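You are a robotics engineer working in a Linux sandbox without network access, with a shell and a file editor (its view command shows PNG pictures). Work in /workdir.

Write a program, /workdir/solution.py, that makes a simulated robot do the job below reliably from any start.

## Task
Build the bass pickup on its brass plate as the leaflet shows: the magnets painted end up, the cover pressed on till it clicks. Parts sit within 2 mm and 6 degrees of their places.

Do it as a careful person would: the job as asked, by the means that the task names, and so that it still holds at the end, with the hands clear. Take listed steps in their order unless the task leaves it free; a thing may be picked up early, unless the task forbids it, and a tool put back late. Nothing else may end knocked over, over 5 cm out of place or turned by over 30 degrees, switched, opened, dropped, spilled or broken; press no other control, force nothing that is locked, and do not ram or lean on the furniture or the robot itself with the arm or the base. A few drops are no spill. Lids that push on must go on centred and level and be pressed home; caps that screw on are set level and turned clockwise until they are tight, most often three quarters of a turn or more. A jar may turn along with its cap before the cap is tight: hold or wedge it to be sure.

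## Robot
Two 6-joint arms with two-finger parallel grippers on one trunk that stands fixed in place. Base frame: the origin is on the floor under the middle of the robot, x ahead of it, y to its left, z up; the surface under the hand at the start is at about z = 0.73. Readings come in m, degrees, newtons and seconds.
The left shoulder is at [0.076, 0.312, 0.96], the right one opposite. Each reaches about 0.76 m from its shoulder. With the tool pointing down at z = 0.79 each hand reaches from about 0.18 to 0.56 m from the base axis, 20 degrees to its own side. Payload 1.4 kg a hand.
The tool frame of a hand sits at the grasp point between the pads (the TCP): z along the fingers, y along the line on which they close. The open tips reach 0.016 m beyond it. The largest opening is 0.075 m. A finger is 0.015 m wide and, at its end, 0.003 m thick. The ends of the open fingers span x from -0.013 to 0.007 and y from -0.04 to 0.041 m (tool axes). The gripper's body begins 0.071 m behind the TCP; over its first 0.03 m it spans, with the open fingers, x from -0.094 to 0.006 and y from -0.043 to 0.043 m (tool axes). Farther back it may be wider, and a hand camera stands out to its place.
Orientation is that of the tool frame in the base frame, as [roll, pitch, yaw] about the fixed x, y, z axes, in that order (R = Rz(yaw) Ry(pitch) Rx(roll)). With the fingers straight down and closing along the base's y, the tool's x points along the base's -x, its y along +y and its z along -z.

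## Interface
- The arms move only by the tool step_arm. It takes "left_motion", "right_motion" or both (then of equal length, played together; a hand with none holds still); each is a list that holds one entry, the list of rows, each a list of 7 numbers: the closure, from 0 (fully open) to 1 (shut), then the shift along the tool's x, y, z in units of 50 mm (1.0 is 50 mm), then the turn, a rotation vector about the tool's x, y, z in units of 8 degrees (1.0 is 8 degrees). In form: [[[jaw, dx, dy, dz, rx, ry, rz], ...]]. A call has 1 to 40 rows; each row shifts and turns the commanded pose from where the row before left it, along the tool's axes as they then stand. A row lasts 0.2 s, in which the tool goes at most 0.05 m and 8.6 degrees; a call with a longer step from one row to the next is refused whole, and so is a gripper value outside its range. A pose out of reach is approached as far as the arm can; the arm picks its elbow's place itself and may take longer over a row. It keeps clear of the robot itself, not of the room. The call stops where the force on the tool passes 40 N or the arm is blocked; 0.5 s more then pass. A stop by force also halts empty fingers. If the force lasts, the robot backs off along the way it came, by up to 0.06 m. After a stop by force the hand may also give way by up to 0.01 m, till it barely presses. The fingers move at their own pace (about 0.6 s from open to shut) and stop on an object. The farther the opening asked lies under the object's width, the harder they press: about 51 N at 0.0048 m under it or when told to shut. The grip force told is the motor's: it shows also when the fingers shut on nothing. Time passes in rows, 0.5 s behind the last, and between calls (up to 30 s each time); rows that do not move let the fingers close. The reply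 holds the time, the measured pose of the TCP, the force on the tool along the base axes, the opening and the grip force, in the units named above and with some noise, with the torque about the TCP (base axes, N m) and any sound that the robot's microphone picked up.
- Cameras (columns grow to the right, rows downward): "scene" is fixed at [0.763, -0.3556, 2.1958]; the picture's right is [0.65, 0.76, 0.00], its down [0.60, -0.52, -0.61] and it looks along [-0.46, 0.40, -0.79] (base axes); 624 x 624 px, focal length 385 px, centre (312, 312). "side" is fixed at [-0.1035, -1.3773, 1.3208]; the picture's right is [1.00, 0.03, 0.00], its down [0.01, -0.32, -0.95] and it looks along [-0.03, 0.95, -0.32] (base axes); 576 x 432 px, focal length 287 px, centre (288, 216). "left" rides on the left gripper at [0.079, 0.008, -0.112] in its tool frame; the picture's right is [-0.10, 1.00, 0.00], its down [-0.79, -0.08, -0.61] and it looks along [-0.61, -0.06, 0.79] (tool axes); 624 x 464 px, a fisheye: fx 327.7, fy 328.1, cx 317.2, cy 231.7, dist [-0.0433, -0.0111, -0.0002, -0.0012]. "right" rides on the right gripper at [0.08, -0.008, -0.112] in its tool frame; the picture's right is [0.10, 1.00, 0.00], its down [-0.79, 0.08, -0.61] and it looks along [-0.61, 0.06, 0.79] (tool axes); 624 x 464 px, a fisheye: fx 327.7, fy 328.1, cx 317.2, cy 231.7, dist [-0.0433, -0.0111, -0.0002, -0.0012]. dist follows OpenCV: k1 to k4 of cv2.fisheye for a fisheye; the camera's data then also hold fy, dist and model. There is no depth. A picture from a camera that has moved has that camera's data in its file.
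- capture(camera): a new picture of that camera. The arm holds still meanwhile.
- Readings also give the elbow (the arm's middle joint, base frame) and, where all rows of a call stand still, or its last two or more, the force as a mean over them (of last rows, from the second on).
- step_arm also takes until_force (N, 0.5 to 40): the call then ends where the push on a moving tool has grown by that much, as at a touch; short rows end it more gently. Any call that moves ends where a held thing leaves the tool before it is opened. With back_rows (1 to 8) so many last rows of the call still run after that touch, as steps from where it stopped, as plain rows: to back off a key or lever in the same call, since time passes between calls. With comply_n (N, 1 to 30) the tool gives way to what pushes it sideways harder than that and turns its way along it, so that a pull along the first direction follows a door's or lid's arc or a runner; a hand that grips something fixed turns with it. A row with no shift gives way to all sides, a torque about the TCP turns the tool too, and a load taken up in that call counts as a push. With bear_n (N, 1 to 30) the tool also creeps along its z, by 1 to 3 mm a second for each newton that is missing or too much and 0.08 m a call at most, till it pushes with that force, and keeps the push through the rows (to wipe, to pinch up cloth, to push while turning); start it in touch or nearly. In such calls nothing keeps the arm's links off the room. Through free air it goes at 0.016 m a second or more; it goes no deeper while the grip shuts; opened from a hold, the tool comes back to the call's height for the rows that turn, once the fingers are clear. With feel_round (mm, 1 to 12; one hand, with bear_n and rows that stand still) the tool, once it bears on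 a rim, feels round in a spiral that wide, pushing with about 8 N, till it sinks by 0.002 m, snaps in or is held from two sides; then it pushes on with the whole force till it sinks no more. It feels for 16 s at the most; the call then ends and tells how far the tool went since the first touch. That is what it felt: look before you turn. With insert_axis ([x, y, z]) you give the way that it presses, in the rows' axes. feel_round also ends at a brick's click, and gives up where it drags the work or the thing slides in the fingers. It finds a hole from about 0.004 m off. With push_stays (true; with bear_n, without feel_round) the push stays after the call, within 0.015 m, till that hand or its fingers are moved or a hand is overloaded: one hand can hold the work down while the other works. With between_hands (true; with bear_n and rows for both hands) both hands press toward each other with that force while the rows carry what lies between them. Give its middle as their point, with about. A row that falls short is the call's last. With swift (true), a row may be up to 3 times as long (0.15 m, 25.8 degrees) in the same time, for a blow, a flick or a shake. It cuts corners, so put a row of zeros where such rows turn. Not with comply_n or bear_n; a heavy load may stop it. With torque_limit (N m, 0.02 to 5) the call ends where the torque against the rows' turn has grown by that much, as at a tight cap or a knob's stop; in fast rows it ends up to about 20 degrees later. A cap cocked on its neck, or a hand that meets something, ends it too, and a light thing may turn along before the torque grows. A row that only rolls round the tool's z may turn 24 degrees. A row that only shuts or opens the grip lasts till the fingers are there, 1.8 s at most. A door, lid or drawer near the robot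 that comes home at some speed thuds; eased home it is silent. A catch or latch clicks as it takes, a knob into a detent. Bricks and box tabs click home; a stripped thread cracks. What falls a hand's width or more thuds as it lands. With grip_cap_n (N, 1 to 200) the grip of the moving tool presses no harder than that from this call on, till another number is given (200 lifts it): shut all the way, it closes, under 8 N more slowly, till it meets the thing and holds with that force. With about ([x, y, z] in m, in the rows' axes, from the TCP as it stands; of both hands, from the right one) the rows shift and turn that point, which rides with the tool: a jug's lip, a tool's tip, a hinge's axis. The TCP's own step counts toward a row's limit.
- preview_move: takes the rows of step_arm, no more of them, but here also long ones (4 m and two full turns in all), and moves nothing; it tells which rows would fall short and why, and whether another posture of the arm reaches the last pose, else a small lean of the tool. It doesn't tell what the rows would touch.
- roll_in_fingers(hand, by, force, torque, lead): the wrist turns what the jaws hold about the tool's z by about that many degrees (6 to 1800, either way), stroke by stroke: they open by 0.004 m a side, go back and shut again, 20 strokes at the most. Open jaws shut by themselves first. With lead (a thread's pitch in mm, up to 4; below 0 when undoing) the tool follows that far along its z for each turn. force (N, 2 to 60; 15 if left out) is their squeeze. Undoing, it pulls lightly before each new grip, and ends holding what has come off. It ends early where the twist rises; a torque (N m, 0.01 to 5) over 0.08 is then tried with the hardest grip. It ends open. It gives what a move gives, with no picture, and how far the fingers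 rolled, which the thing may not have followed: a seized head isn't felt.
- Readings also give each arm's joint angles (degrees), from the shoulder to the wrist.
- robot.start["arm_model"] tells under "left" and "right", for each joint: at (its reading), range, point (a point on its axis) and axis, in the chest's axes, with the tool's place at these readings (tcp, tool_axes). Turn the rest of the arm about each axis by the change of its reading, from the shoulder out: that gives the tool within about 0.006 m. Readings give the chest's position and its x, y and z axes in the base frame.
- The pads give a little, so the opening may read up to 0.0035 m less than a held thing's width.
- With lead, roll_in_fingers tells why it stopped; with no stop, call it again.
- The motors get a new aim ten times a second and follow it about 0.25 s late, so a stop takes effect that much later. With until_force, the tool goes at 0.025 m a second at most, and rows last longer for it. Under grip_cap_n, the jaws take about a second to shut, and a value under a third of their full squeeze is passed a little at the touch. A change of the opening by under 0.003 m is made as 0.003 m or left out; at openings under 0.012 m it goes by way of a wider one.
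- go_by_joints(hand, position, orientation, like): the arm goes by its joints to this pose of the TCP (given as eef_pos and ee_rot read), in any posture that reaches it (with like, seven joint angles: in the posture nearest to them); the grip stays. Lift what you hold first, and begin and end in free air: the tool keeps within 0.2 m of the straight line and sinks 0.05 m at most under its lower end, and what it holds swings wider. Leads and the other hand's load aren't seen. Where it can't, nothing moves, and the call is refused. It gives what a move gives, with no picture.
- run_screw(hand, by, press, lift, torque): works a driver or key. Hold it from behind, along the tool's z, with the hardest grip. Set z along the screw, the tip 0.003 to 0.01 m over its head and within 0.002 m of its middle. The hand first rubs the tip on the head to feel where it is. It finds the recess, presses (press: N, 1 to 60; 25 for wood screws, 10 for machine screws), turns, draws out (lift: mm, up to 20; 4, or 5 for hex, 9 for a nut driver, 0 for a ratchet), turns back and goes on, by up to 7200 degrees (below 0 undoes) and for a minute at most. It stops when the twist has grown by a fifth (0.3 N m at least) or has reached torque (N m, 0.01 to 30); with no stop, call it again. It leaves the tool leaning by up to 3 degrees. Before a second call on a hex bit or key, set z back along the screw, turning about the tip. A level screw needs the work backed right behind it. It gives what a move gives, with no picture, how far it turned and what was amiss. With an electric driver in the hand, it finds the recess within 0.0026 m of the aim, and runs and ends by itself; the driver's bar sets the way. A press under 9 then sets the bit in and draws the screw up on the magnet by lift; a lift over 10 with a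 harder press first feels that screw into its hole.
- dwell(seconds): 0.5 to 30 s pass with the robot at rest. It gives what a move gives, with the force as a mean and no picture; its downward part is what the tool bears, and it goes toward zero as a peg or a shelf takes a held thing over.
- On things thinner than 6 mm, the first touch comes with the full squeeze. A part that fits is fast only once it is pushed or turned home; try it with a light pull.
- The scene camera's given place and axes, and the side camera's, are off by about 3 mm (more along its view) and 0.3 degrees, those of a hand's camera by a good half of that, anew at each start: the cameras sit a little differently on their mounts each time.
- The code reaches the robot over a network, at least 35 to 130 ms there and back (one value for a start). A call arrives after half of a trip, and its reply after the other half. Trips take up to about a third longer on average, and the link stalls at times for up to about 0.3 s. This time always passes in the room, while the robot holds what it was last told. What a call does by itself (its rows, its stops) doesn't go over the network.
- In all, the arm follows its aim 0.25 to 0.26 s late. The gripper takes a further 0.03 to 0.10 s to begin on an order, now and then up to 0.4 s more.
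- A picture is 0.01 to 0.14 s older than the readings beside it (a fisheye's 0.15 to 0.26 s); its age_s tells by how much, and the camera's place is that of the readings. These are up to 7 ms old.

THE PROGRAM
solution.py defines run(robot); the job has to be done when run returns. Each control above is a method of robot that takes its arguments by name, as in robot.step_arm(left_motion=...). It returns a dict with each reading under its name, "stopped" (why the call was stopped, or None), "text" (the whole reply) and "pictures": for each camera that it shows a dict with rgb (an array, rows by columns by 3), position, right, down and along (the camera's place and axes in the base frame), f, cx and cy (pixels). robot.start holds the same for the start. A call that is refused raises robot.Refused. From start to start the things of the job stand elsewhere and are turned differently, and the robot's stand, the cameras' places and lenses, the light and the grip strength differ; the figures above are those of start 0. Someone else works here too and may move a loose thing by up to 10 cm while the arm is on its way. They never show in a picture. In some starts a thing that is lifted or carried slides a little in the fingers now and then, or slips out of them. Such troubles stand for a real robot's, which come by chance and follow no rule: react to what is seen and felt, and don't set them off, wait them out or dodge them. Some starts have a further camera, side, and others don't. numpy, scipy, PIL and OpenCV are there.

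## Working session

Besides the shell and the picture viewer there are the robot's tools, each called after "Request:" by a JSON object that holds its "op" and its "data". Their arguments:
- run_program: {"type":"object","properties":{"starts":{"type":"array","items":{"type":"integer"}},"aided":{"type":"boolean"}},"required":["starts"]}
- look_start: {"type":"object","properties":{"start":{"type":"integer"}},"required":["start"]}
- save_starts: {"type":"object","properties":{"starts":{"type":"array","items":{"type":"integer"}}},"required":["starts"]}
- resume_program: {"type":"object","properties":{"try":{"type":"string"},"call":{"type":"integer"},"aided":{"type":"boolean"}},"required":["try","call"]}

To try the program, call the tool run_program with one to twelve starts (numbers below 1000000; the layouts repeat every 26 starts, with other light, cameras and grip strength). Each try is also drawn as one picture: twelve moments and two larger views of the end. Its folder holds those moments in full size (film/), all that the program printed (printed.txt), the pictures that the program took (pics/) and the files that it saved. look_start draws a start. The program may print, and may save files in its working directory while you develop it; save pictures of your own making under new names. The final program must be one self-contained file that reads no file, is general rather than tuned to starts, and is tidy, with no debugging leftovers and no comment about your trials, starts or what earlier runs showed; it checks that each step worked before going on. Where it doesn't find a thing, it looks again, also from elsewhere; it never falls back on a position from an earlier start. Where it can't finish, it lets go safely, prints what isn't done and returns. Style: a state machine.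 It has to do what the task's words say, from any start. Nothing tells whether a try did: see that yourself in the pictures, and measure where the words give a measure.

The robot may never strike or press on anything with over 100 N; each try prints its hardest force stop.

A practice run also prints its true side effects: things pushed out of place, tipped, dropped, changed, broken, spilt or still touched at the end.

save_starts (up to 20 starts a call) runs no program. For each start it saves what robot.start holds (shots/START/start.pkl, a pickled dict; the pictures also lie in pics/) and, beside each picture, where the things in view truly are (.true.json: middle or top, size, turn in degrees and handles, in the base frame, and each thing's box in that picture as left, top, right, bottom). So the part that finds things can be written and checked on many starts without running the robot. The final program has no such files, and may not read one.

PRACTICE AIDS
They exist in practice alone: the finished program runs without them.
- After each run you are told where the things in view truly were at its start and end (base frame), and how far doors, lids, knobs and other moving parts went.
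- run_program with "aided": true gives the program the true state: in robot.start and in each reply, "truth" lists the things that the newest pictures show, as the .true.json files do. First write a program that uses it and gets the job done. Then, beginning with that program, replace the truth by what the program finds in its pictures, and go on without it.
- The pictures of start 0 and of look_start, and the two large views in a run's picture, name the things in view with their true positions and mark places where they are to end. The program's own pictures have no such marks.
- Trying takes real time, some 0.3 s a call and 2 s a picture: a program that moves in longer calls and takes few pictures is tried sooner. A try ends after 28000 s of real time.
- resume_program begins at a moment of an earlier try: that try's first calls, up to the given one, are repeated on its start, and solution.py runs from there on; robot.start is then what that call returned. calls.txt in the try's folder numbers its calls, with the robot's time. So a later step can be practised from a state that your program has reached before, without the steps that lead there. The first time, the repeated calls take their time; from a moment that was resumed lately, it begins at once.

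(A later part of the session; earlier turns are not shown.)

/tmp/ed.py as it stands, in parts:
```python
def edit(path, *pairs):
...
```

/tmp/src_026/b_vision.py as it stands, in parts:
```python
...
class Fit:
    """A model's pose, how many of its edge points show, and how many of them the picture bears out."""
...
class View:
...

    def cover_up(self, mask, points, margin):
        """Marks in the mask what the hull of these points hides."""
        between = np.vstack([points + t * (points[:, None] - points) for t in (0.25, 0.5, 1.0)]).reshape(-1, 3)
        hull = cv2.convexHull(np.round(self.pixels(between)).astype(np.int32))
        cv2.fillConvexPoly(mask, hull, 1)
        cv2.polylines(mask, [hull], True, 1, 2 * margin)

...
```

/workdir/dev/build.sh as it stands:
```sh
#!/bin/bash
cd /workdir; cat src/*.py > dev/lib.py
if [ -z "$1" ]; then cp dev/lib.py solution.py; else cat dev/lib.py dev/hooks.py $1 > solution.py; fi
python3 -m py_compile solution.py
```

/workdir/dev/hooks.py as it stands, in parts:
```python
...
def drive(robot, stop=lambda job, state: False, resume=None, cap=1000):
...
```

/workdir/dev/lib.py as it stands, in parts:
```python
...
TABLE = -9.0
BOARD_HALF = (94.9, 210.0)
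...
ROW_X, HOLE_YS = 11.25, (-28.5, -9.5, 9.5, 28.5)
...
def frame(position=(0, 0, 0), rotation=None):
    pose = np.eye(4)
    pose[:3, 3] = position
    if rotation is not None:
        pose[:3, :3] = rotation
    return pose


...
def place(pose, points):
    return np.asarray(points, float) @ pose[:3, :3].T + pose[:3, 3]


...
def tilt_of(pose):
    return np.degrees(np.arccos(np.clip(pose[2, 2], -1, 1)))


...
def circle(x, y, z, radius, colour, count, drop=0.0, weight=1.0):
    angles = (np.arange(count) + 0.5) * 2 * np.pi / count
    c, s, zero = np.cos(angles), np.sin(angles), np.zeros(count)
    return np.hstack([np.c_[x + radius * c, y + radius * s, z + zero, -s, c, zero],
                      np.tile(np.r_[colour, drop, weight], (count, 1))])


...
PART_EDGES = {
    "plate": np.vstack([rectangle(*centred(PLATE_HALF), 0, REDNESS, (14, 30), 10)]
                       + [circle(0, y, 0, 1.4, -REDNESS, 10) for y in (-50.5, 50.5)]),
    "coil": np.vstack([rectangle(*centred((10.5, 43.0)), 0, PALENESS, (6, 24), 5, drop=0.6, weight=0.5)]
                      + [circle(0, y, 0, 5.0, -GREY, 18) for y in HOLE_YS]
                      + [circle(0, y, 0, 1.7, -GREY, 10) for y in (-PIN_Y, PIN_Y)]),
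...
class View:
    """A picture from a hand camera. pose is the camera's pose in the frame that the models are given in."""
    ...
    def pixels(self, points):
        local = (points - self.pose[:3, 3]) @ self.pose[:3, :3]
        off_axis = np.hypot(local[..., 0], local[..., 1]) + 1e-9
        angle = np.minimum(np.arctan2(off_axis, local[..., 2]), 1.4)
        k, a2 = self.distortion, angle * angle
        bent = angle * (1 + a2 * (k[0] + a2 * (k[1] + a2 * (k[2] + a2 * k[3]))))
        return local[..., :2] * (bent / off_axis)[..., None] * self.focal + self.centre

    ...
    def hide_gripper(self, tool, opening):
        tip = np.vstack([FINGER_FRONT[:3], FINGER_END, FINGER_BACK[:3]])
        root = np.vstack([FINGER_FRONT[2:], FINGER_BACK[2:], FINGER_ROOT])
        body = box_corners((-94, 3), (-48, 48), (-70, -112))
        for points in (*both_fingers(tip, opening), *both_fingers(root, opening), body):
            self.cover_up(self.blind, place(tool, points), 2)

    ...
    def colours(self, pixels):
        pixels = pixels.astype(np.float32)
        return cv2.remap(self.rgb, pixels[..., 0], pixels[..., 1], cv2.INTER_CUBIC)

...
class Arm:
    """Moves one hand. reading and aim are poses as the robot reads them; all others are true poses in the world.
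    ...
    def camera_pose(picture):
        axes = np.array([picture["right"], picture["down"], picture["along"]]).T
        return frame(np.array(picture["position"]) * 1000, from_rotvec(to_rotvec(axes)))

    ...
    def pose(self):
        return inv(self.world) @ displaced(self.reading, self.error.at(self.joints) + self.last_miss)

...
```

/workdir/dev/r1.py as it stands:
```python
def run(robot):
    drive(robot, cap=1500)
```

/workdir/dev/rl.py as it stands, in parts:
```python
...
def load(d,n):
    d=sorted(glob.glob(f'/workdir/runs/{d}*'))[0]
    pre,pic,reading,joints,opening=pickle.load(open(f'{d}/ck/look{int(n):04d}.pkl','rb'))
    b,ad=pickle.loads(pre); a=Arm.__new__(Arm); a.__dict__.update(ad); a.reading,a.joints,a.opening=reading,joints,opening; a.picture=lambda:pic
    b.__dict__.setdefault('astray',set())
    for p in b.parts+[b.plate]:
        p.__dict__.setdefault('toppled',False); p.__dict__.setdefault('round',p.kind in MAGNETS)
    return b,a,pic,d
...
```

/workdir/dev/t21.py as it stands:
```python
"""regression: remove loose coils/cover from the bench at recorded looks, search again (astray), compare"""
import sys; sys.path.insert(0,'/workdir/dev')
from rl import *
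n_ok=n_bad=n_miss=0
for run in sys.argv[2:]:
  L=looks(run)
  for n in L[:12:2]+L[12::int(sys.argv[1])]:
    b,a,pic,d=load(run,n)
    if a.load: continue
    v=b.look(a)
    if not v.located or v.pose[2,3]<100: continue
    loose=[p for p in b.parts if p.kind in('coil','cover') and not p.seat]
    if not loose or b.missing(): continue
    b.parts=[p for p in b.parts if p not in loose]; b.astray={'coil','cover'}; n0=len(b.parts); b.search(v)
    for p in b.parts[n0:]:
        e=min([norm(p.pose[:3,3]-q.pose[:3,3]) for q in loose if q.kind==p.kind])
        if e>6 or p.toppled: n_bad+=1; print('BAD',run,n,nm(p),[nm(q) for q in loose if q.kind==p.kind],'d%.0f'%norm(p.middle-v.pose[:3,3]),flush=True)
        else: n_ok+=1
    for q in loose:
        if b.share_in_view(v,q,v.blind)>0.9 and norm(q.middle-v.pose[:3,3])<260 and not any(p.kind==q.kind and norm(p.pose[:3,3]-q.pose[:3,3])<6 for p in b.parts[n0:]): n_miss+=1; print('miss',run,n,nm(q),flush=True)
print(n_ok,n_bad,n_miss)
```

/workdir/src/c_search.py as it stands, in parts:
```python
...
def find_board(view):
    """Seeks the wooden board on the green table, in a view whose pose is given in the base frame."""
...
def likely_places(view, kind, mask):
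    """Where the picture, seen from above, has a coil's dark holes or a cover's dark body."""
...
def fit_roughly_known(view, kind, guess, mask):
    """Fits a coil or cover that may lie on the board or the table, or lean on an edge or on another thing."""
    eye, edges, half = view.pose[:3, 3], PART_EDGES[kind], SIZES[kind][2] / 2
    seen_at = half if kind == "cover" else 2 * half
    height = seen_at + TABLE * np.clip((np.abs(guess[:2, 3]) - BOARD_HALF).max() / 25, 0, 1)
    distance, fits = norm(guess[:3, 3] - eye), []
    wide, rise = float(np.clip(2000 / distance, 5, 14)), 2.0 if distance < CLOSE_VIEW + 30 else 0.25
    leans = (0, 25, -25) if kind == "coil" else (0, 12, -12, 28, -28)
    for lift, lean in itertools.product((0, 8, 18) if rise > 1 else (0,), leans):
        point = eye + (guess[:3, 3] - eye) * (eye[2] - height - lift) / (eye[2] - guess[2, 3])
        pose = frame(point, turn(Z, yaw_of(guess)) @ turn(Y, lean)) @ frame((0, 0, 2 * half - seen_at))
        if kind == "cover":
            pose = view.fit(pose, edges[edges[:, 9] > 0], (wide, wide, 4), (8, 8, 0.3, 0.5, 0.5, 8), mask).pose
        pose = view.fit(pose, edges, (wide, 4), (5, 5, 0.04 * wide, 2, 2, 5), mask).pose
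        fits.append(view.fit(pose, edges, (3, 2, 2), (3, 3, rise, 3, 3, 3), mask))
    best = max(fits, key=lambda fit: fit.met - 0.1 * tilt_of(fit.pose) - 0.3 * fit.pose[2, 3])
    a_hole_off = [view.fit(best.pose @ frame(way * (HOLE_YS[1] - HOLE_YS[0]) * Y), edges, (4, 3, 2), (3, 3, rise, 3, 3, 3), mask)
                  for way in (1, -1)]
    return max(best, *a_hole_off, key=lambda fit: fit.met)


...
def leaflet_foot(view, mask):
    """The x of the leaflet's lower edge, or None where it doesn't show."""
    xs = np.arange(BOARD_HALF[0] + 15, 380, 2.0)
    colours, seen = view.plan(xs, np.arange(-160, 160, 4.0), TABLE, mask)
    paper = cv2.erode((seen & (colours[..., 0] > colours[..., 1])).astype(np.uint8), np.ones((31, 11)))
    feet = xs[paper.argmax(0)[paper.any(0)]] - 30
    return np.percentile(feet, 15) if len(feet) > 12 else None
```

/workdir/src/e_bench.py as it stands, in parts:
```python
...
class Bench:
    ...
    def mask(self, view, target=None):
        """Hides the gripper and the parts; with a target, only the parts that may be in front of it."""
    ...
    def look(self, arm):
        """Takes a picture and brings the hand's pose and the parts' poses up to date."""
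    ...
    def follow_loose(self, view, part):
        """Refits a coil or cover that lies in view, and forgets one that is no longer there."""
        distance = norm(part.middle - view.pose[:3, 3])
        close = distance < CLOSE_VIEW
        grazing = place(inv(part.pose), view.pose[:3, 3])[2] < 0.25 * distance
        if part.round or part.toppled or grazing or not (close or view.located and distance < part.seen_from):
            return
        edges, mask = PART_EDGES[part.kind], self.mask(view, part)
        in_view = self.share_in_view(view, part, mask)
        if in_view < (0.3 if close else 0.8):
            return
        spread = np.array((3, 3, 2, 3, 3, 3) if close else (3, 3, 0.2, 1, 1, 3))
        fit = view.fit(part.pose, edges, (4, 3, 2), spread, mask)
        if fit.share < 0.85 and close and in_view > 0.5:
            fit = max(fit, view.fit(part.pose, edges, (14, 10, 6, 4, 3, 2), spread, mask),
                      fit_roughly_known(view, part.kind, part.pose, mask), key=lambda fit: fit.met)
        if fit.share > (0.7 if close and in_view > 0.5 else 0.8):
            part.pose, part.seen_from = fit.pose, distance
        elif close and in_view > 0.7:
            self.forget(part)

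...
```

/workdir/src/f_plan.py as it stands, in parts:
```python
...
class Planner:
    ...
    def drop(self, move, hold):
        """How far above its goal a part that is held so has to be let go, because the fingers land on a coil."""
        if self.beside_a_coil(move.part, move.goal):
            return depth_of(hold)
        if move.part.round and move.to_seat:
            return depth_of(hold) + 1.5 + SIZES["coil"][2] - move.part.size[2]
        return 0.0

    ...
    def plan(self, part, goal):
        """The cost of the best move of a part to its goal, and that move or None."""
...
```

```bash
cd /workdir && ls runs/025_start56/pics | head -8; python3 - <<'EOF'
import cv2,glob,numpy as np
ims=[]
for r in ['025_start56','026_start23','026_start26']:
    fs=sorted(glob.glob(f'/workdir/runs/{r}/pics/*.png')+glob.glob(f'/workdir/runs/{r}/pics/*.jpg'))
    print(fs[:10])
EOF
```

```text
000_left.json
000_left.png
000_right.json
000_right.png
000_scene.json
000_scene.png
000_side.json
000_side.png
['/workdir/runs/025_start56/pics/000_left.png', '/workdir/runs/025_start56/pics/000_right.png', '/workdir/runs/025_start56/pics/000_scene.png', '/workdir/runs/025_start56/pics/000_side.png', '/workdir/runs/025_start56/pics/005_right.png', '/workdir/runs/025_start56/pics/007_left.png', '/workdir/runs/025_start56/pics/011_right.png', '/workdir/runs/025_start56/pics/016_left.png', '/workdir/runs/025_start56/pics/023_right.png', '/workdir/runs/025_start56/pics/026_right.png']
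['/workdir/runs/026_start23/pics/000_left.png', '/workdir/runs/026_start23/pics/000_right.png', '/workdir/runs/026_start23/pics/000_scene.png', '/workdir/runs/026_start23/pics/000_side.png', '/workdir/runs/026_start23/pics/004_right.png', '/workdir/runs/026_start23/pics/007_left.png', '/workdir/runs/026_start23/pics/010_right.png', '/workdir/runs/026_start23/pics/015_left.png', '/workdir/runs/026_start23/pics/022_right.png', '/workdir/runs/026_start23/pics/025_right.png']
['/workdir/runs/026_start26/pics/000_left.png', '/workdir/runs/026_start26/pics/000_right.png', '/workdir/runs/026_start26/pics/000_scene.png', '/workdir/runs/026_start26/pics/000_side.png', '/workdir/runs/026_start26/pics/005_right.png', '/workdir/runs/026_start26/pics/007_left.png', '/workdir/runs/026_start26/pics/011_right.png', '/workdir/runs/026_start26/pics/016_left.png', '/workdir/runs/026_start26/pics/023_right.png', '/workdir/runs/026_start26/pics/027_right.png']
```

```bash
cd /workdir && python3 - <<'EOF'
import cv2,glob,numpy as np
ims=[]
for r,a,b in [('025_start56','011','016'),('026_start23','010','015'),('026_start26','011','016')]:
    ims.append(np.vstack([cv2.imread(f'/workdir/runs/{r}/pics/{a}_right.png')[::-1,::-1],cv2.imread(f'/workdir/runs/{r}/pics/{b}_left.png')[::-1,::-1]]))
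cv2.imwrite('/tmp/p.png',cv2.resize(np.hstack(ims),None,fx=.8,fy=.8,interpolation=cv2.INTER_AREA))
EOF
cat runs/025_start56/pics/011_right.json | head -c 900
```

```text
{"position": [0.3216, -0.1183, 1.0294], "right": [-0.0956, 0.9951, -0.0244], "down": [0.6033, 0.0774, 0.7938], "along": [0.7918, 0.0611, -0.6077], "f": 327.7, "cx": 317.2, "cy": 231.7, "fy": 328.1, "dist": [-0.0433, -0.0111, -0.0002, -0.0012], "model": "fisheye", "age_s": 0.251}
```

View /tmp/p.png

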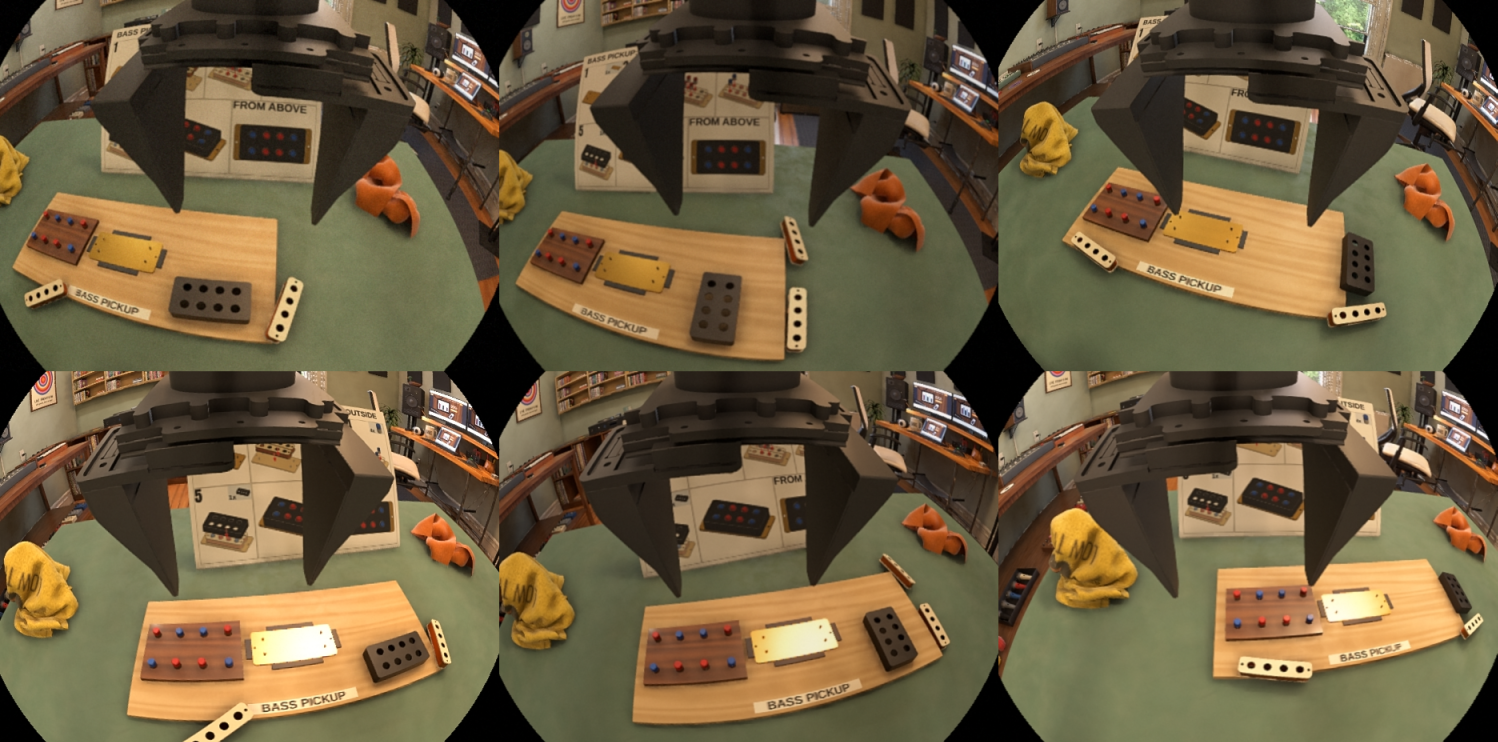

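```bash
cd /workdir && cat > dev/t23.py <<'EOF'
"""replay the overview pictures: leaflet foot"""
import sys,json; sys.path.insert(0,'/workdir/dev')
from rl import *
def overview(run, side):
    d=f'/workdir/runs/{run}'
    f=sorted(glob.glob(f'{d}/pics/0[0-9][0-9]_{side}.png'))[2]
    pic=json.load(open(f[:-4]+'.json')); pic['rgb']=cv2.imread(f)[...,::-1]
    job=pickle.load(open(sorted(glob.glob(d+'/ck/*_choose.pkl'))[0],'rb'))[0]
    arm=[a for a in job.arms if a.side==side][0]
    cam=Arm.camera_pose(pic); v=View(pic,cam); v.hide_gripper(cam@inv(arm.mount),75)
    fit=find_board(v)
    if not fit: return None,job
    v.pose=inv(fit.pose)@v.pose
    return v,job
if __name__=='__main__':
  ims=[]
  for run in sys.argv[1:]:
    for side in ('right','left'):
        v,job=overview(run,side)
        if v is None: print(run,side,'no board'); continue
        m=job.bench.mask(v)
        xs=np.arange(BOARD_HALF[0]+15,380,2.0)
        c,seen=v.plan(xs,np.arange(-160,160,4.0),TABLE,m)
        print(run,side,leaflet_foot(v,m), np.median(c[:15][seen[:15]],0), np.median(c[-50:][seen[-50:]],0))
        ims.append(np.hstack([c[...,::-1]*seen[...,None],np.dstack([255*(seen&(c[...,0]>c[...,1]))]*3)]))
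  cv2.imwrite('/tmp/p.png',cv2.resize(np.hstack(ims[:6]).astype(np.uint8),None,fx=1.5,fy=1.5))
EOF
python3 dev/t23.py 025_start56 026_start23 026_start26; python3 dev/t23.py $(cd runs; ls -d 025_* 026_*) | cut -c1-120;  python3 dev/t23.py 025_start56 026_start23 026_start26 >/dev/null
```

```text
025_start56 right 185.9 [106.71 109.81  75.46] [42.26 35.09 25.4 ]
025_start56 left 79.9 [133.59 132.2   91.82] [57.56 42.65 30.51]
026_start23 right 180.3 [84.56 86.92 58.78] [30.08 23.88 17.47]
026_start23 left 79.9 [99.32 98.47 68.06] [38.93 30.39 22.24]
026_start26 right 182.20000000000002 [106.29 111.42  78.39] [39.39 31.98 23.72]
026_start26 left 79.9 [139.45 137.26  96.31] [45.64 35.69 26.55]
025_start55 right 189.9 [109.51 118.65  85.5 ] [42.44 36.22 27.86]
025_start55 left 181.9 [132.06 136.13  96.58] [108.72  86.79  55.84]
025_start56 right 185.9 [106.71 109.81  75.46] [42.26 35.09 25.4 ]
025_start56 left 79.9 [133.59 132.2   91.82] [57.56 42.65 30.51]
025_start57 right 195.9 [114.94 120.95  82.48] [46.72 38.88 28.47]
025_start57 left 197.9 [117.61 126.27  91.21] [47.61 41.13 31.1 ]
025_start60 right 205.9 [88.06 97.77 73.88] [49.21 35.14 26.64]
025_start60 left 195.9 [107.51 112.19  83.48] [43.72 36.19 28.07]
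025_start62 right 189.9 [100.91 105.75  74.76] [37.19 30.53 22.07]
025_start62 left 185.9 [105.38 110.5   78.82] [57.78 38.48 28.28]
025_start63 right 201.5 [115.07 125.09  90.05] [49.03 41.78 31.92]
025_start63 left 179.9 [130.87 134.99  95.57] [51.04 41.56 30.79]
025_start64 right 181.9 [125.76 131.08  92.72] [47.73 39.58 29.73]
025_start64 left 190.70000000000002 [ 97.48 103.22  72.3 ] [33.78 28.34 20.88]
025_start65 right 201.9 [117.53 128.19  95.47] [55.26 43.69 33.12]
025_start65 left 195.9 [130.11 143.18 109.18] [131.65 104.4   75.66]
025_start67 right 207.9 [104.39 107.04  74.19] [38.23 30.65 22.89]
025_start67 left 209.0 [110.41 121.21  90.31] [86.31 67.92 40.96]
025_start69 right 183.9 [110.92 117.79  86.55] [40.78 33.88 26.94]
025_start69 left 185.9 [110.46 115.04  87.89] [40.41 34.31 28.09]
025_start70 right 183.9 [110.79 116.78  83.94] [44.56 36.15 27.42]
025_start70 left 191.9 [111.49 117.57  86.41] [37.03 31.15 24.17]
025_start71 right 201.9 [90.43 96.43 73.25] [35.29 29.59 23.21]
025_start71 left 197.9 [ 96.71 102.57  78.12] [43.83 34.77 26.61]
026_start20 right 209.9 [122.4  132.11  93.21] [90.99 67.46 38.5 ]
026_start20 left 213.9 [123.95 128.39  89.84] [145.67 117.85  79.37]
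026_start21 right 187.9 [111.61 119.87  86.44] [44.25 36.8  27.92]
026_start21 left 185.9 [115.65 127.8   95.82] [69.43 56.17 42.45]
026_start22 right 169.9 [101.26 108.08  80.27] [41.59 34.94 28.14]
026_start22 left 183.9 [114.99 124.11  96.17] [46.12 38.79 30.75]
026_start23 right 180.3 [84.56 86.92 58.78] [30.08 23.88 17.47]
026_start23 left 79.9 [99.32 98.47 68.06] [38.93 30.39 22.24]
026_start24 right 193.9 [139.98 153.21 107.69] [51.26 46.13 36.96]
026_start24 left 199.9 [103.78 118.56  89.92] [38.98 35.54 28.29]
026_start25 right 203.9 [112.92 119.28  85.03] [46.54 40.03 29.99]
026_start25 left 209.9 [106.94 113.87  82.22] [117.57  93.46  65.27]
026_start26 right 182.20000000000002 [106.29 111.42  78.39] [39.39 31.98 23.72]
026_start26 left 79.9 [139.45 137.26  96.31] [45.64 35.69 26.55]
026_start33 right 219.9 [109.34 119.28  84.29] [41.24 35.04 25.93]
026_start33 left 215.9 [124.63 128.35  91.62] [86.92 54.76 33.65]
```

View /tmp/p.png

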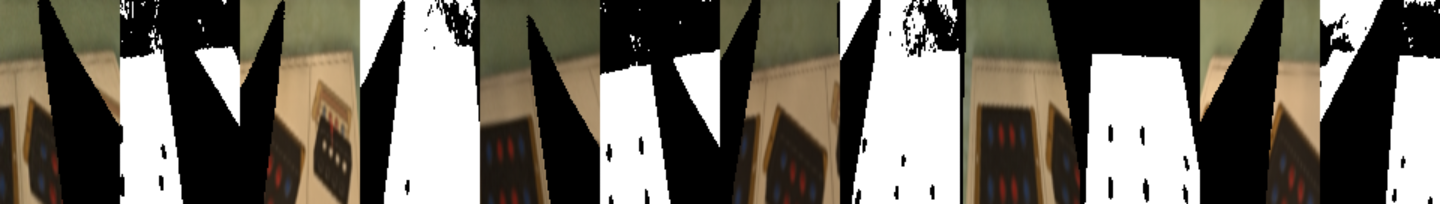

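```bash
cd /workdir && python3 - <<'EOF'
import sys; sys.path.insert(0,'/workdir/dev'); from ed import edit
edit('src/c_search.py',
("""    paper = cv2.erode((seen & (colours[..., 0] > colours[..., 1])).astype(np.uint8), np.ones((31, 11)))
""","""    redness = colours[..., 0] / colours[..., 1]
    table = np.percentile(redness[seen], 8) if seen.any() else np.inf
    paper = cv2.erode((seen & (redness > 1.14 * table)).astype(np.uint8), np.ones((31, 11)))
"""))
EOF
dev/build.sh dev/r1.py; python3 dev/t23.py $(cd runs; ls -d 025_* 026_* 023_* 024_* 2>/dev/null) 2>&1 | cut -d' ' -f1-3 | paste - - 
```

```text
Traceback (most recent	  File
  	  
  File	  
  	IndexError: list index
```

```bash
cd /workdir && python3 dev/t23.py $(cd runs; ls -d 025_* 026_*) 2>&1 | cut -d' ' -f1-3 | paste - - ; ls runs | cut -d_ -f1 | uniq -c | tr '\n' ' '; ls shots | head -50 | tr '\n' ' '; df -h /workdir | tail -1
```

```text
025_start55 right 191.9	025_start55 left 187.70000000000002
025_start56 right 189.9	025_start56 left 180.4
025_start57 right 199.9	025_start57 left 201.9
025_start60 right 205.9	025_start60 left 199.9
025_start62 right 193.9	025_start62 left 189.9
025_start63 right 203.5	025_start63 left 185.9
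025_start64 right 183.9	025_start64 left 192.4
025_start65 right 203.9	025_start65 left 197.9
025_start67 right 213.9	025_start67 left 209.9
025_start69 right 187.9	025_start69 left 189.9
025_start70 right 185.9	025_start70 left 193.9
025_start71 right 203.9	025_start71 left 201.9
026_start20 right 211.9	026_start20 left 217.9
026_start21 right 189.9	026_start21 left 185.9
026_start22 right 171.9	026_start22 left 185.9
026_start23 right 183.9	026_start23 left 185.9
026_start24 right 195.9	026_start24 left 197.9
026_start25 right 207.9	026_start25 left 211.9
026_start26 right 187.9	026_start26 left 191.9
026_start33 right 221.9	026_start33 left 221.9
      1 002       1 004       1 005       2 006      12 007       1 008       1 009       1 010       3 011       6 012       3 013       1 014       4 015       4 016       2 017       6 018       6 019       6 020       1 021       1 022       1 023       1 024      12 025       8 026 0 1 10 11 12 13 14 15 16 17 18 19 2 20 21 22 23 24 25 26 27 3 4 5 6 7 8 9 /dev/vda        252G   17G   65G  21% /
```

```bash
cd /workdir && cat > dev/t24.py <<'EOF'
"""draw the cover fits of a search: RUN:n ..."""
import sys; sys.path.insert(0,'/workdir/dev')
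from rl import *
ims=[]
for arg in sys.argv[1:]:
    run,n=arg.split(':'); b,a,pic,d=load(run,n); v=b.look(a)
    b.parts=[p for p in b.parts if p.kind!='cover']; b.astray={'cover'}
    im=pic['rgb'][...,::-1].copy()
    for g in likely_places(v,'cover',b.mask(v)):
        f=fit_roughly_known(v,'cover',g,b.mask(v))
        if f.share>0.6:
            print(arg,np.round(f.pose[:3,3]),'t%.0f share %.2f met %d'%(tilt_of(f.pose),f.share,f.met),'eye',np.round(v.pose[:3,3]),'in part frame',np.round(place(inv(f.pose),v.pose[:3,3])))
            for q in v.pixels(place(f.pose,PART_EDGES['cover'][:,:3])): cv2.circle(im,tuple(int(x) for x in np.round(q)),1,(0,255,0),-1)
    ims.append(im[::-1,::-1])
while len(ims)%3: ims.append(ims[0]*0)
cv2.imwrite('/tmp/p.png',np.vstack([np.hstack(ims[i:i+3]) for i in range(0,len(ims),3)]))
EOF
python3 dev/t24.py 025_start62:31 025_start67:306 025_start71:31 025_start65:57 025_start71:59 025_start56:59
```

```text
025_start62:31 [146. -22.  17.] t24 share 0.77 met 153 eye [ -43. -151.  103.] in part frame [-219. -108.   -0.]
025_start71:31 [132. 370.   8.] t17 share 0.78 met 160 eye [ 109. -119.  150.] in part frame [507. -45.  -9.]
025_start65:57 [ 178. -166.    2.] t26 share 0.78 met 159 eye [-99. -59. 139.] in part frame [-289.  154.   -1.]
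025_start71:59 [ -95. -240.   11.] t7 share 0.61 met 125 eye [-84. -86. 107.] in part frame [  4. 162.  83.]
025_start56:59 [107.  86.  15.] t13 share 0.66 met 133 eye [-184.  185.  111.] in part frame [-319.   21.   31.]
025_start56:59 [162.  84.   8.] t17 share 0.84 met 171 eye [-184.  185.  111.] in part frame [-359.  106.    0.]
```

View /tmp/p.png

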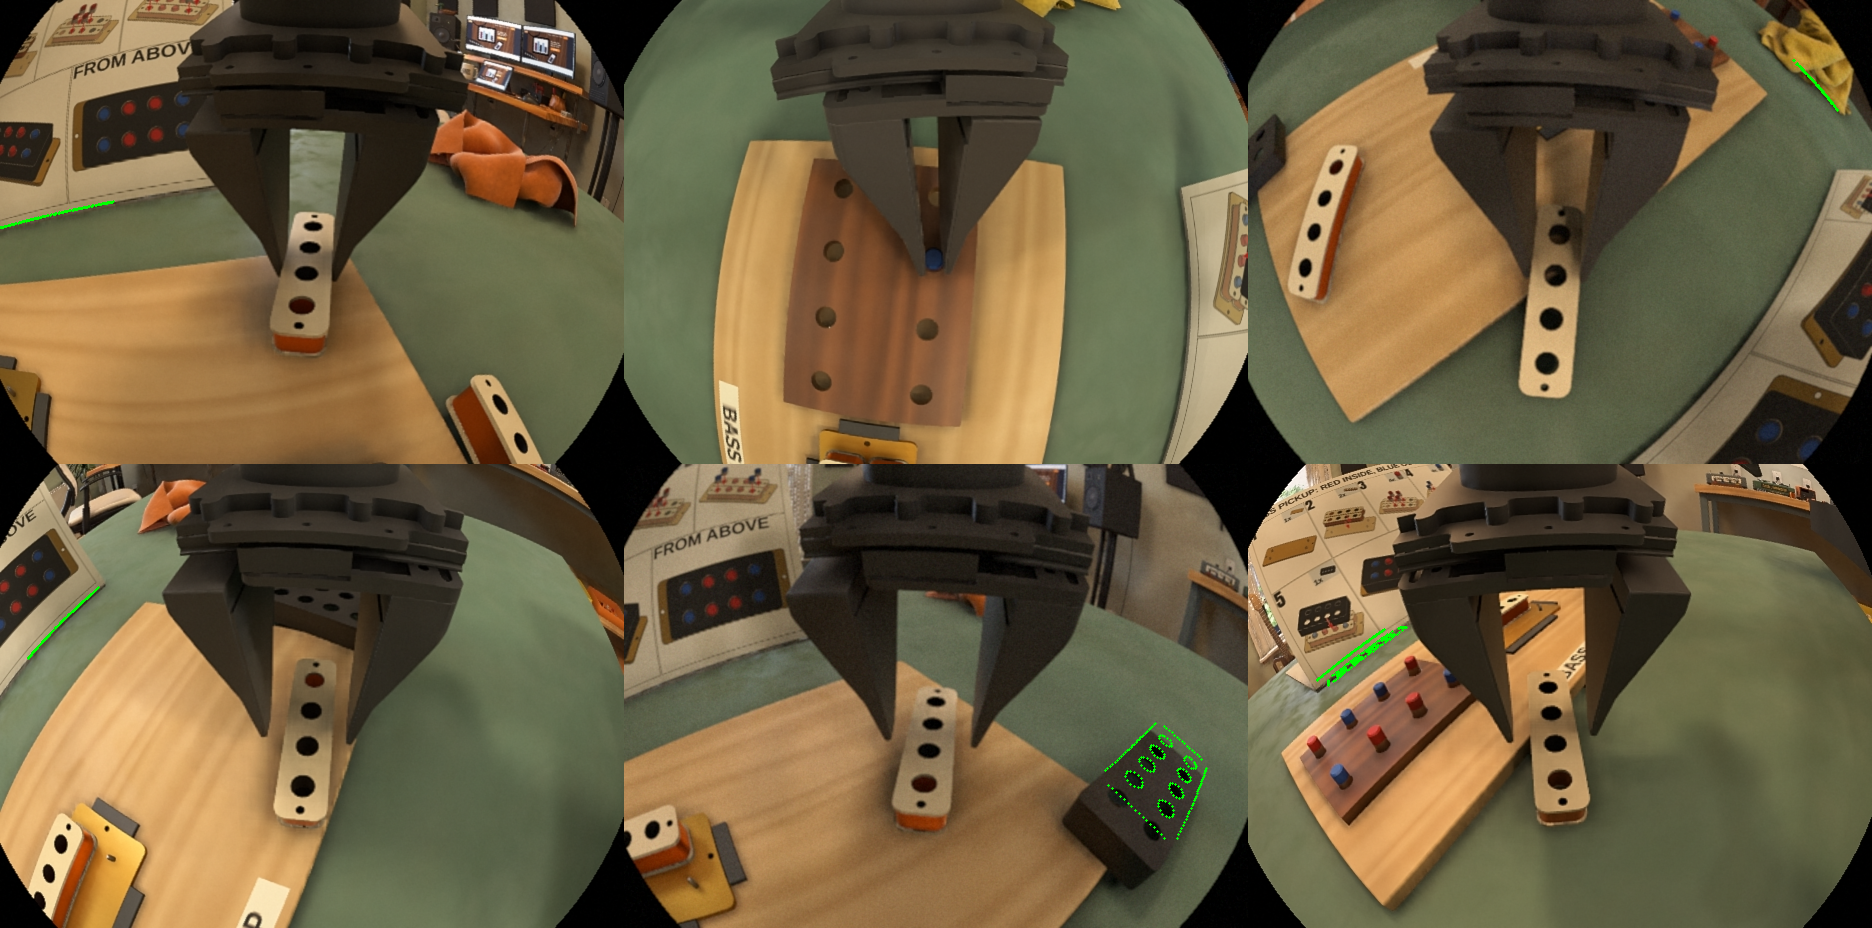

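```bash
cd /workdir && python3 - <<'EOF'
import sys; sys.path.insert(0,'/workdir/dev'); from ed import edit
edit('src/b_vision.py',
('''    def cover_up(self, mask, points, margin):''','''    def grazes(self, pose):
        """Whether the top face of a part at this pose shows nearly edge-on."""
        eye = place(inv(pose), self.pose[:3, 3])
        return eye[2] < 0.25 * norm(eye)

    def cover_up(self, mask, points, margin):'''))
edit('src/c_search.py',
('''    best = max(fits, key=lambda fit: fit.met - 0.1 * tilt_of(fit.pose) - 0.3 * fit.pose[2, 3])
    a_hole_off = [view.fit(best.pose @ frame(way * (HOLE_YS[1] - HOLE_YS[0]) * Y), edges, (4, 3, 2), (3, 3, rise, 3, 3, 3), mask)
                  for way in (1, -1)]
    return max(best, *a_hole_off, key=lambda fit: fit.met)
''','''    fits = [fit for fit in fits if not view.grazes(fit.pose)] or [Fit(guess, 0, 0)]
    best = max(fits, key=lambda fit: fit.met - 0.1 * tilt_of(fit.pose) - 0.3 * fit.pose[2, 3])
    a_hole_off = [best.pose @ frame(way * (HOLE_YS[1] - HOLE_YS[0]) * Y) for way in (1, -1)]
    fits = [view.fit(pose, edges, (4, 3, 2), (3, 3, rise, 3, 3, 3), mask) for pose in a_hole_off]
    return max([best] + [fit for fit in fits if not view.grazes(fit.pose)], key=lambda fit: fit.met)
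'''))
edit('src/e_bench.py',
('''        grazing = place(inv(part.pose), view.pose[:3, 3])[2] < 0.25 * distance
        if part.round or part.toppled or grazing or not (close or view.located and distance < part.seen_from):
''','''        if part.round or part.toppled or view.grazes(part.pose) or not (close or view.located and distance < part.seen_from):
'''))
EOF
dev/build.sh dev/r1.py; (time python3 dev/t21.py 12 025_start65 025_start67 025_start71 025_start57 025_start60 025_start63 > /tmp/a1.txt 2>&1 &  python3 dev/t21.py 12 025_start56 025_start62 025_start55 025_start64 025_start69 025_start70 > /tmp/a2.txt 2>&1; wait); cat /tmp/a1.txt /tmp/a2.txt
```

```text
miss 025_start71 59 cover(-93.5 -221.3 12.6 y-5.1 t6.9)
41 0 1
miss 025_start55 17 coil(107.1 67.0 10.9 y47.7 t10.8)
18 0 1
real	2m14.462s
user	2m0.549s
sys	0m0.267s
```

```bash
cd /workdir && for r in runs/025_*; do echo $r $(grep -E "STATE" $r/log.txt | grep -B1 "approach.*cover" | head -2 | cut -c1-150 | tr '\n' ' '); done; cat > dev/r12.py <<'EOF'
EOF
cat dev/drop.py > dev/r12.py; cat >> dev/r12.py <<'EOF'
DROPS = (10,); TIMES = 3; SPAN = (0.15, 1.0)
def run(robot):
    drive(robot, resume='RESUME', cap=1500)
EOF
```

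```text
runs/025_start55 STATE 334 t494 choose STATE 334 t494 approach right cover(-83.6 -168.5 15.3 y-62.1 t0.3) pitch -24 open 63 spin -180 way [0.5 0.5 0. ]
runs/025_start56 STATE 350 t522 choose STATE 350 t522 approach left cover(-52.0 -134.8 15.8 y3.0 t0.4) pitch 28 open 63 spin 0 way [0.5 0.5 0. ]
runs/025_start57 STATE 344 t492 choose STATE 344 t492 approach left cover(-79.9 -144.0 16.7 y-66.7 t0.3) pitch -24 open 63 spin -180 way [0.5 0.5 0. ]
runs/025_start60 STATE 336 t506 choose STATE 336 t506 approach right cover(-102.5 -213.3 13.8 y-18.5 t7.0) pitch -24 open 63 spin -180 way [0.5 0.5 0. ]
runs/025_start62 STATE 345 t515 choose STATE 345 t515 approach right cover(-52.0 -134.9 15.7 y2.8 t0.4) pitch -24 open 63 spin 0 way [0.5 0.5 0. ]
runs/025_start63 STATE 334 t505 choose STATE 334 t505 approach right cover(-67.9 -197.4 16.1 y15.0 t0.2) pitch -24 open 63 spin -180 way [0.5 0.5 0. ]
runs/025_start64 STATE 351 t507 choose STATE 351 t507 approach left cover(-51.9 -134.7 16.2 y3.0 t0.4) pitch 36 open 63 spin 0 way [0.5 0.5 0. ]
runs/025_start65 STATE 343 t515 choose STATE 343 t515 approach right cover(-51.7 -238.1 10.3 y78.5 t9.6) pitch -8 open 63 spin 0 way [0.5 0.5 0. ]
runs/025_start67 STATE 328 t464 choose STATE 328 t464 approach right cover(-78.0 -177.1 16.0 y-43.6 t0.2) pitch 42 open 63 spin 0 way [0.5 0.5 0. ]
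runs/025_start69 STATE 382 t570 choose STATE 382 t570 approach right cover(11.9 -234.9 12.0 y68.4 t8.6) pitch 42 open 63 spin -180 way [0.5 0.5 0. ]
runs/025_start70 STATE 360 t520 choose STATE 360 t520 approach right cover(-58.0 -228.1 13.8 y0.1 t8.4) pitch 28 open 63 spin 0 way [0.5 0.5 0. ]
runs/025_start71 STATE 355 t556 choose STATE 355 t556 approach right cover(-93.3 -221.1 12.9 y-5.0 t7.0) pitch -24 open 63 spin 0 way [0.5 0.5 0. ]
```

```bash
cd /workdir && cat dev/drop.py > dev/r12.py; cat >> dev/r12.py <<'EOF'
DROPS = (10,); TIMES = 2; SPAN = (0.15, 1.0)
def run(robot):
    drive(robot, cap=1500)
EOF
dev/build.sh dev/r12.py; cp -r src /tmp/src_027
```

```text
(no output)
```

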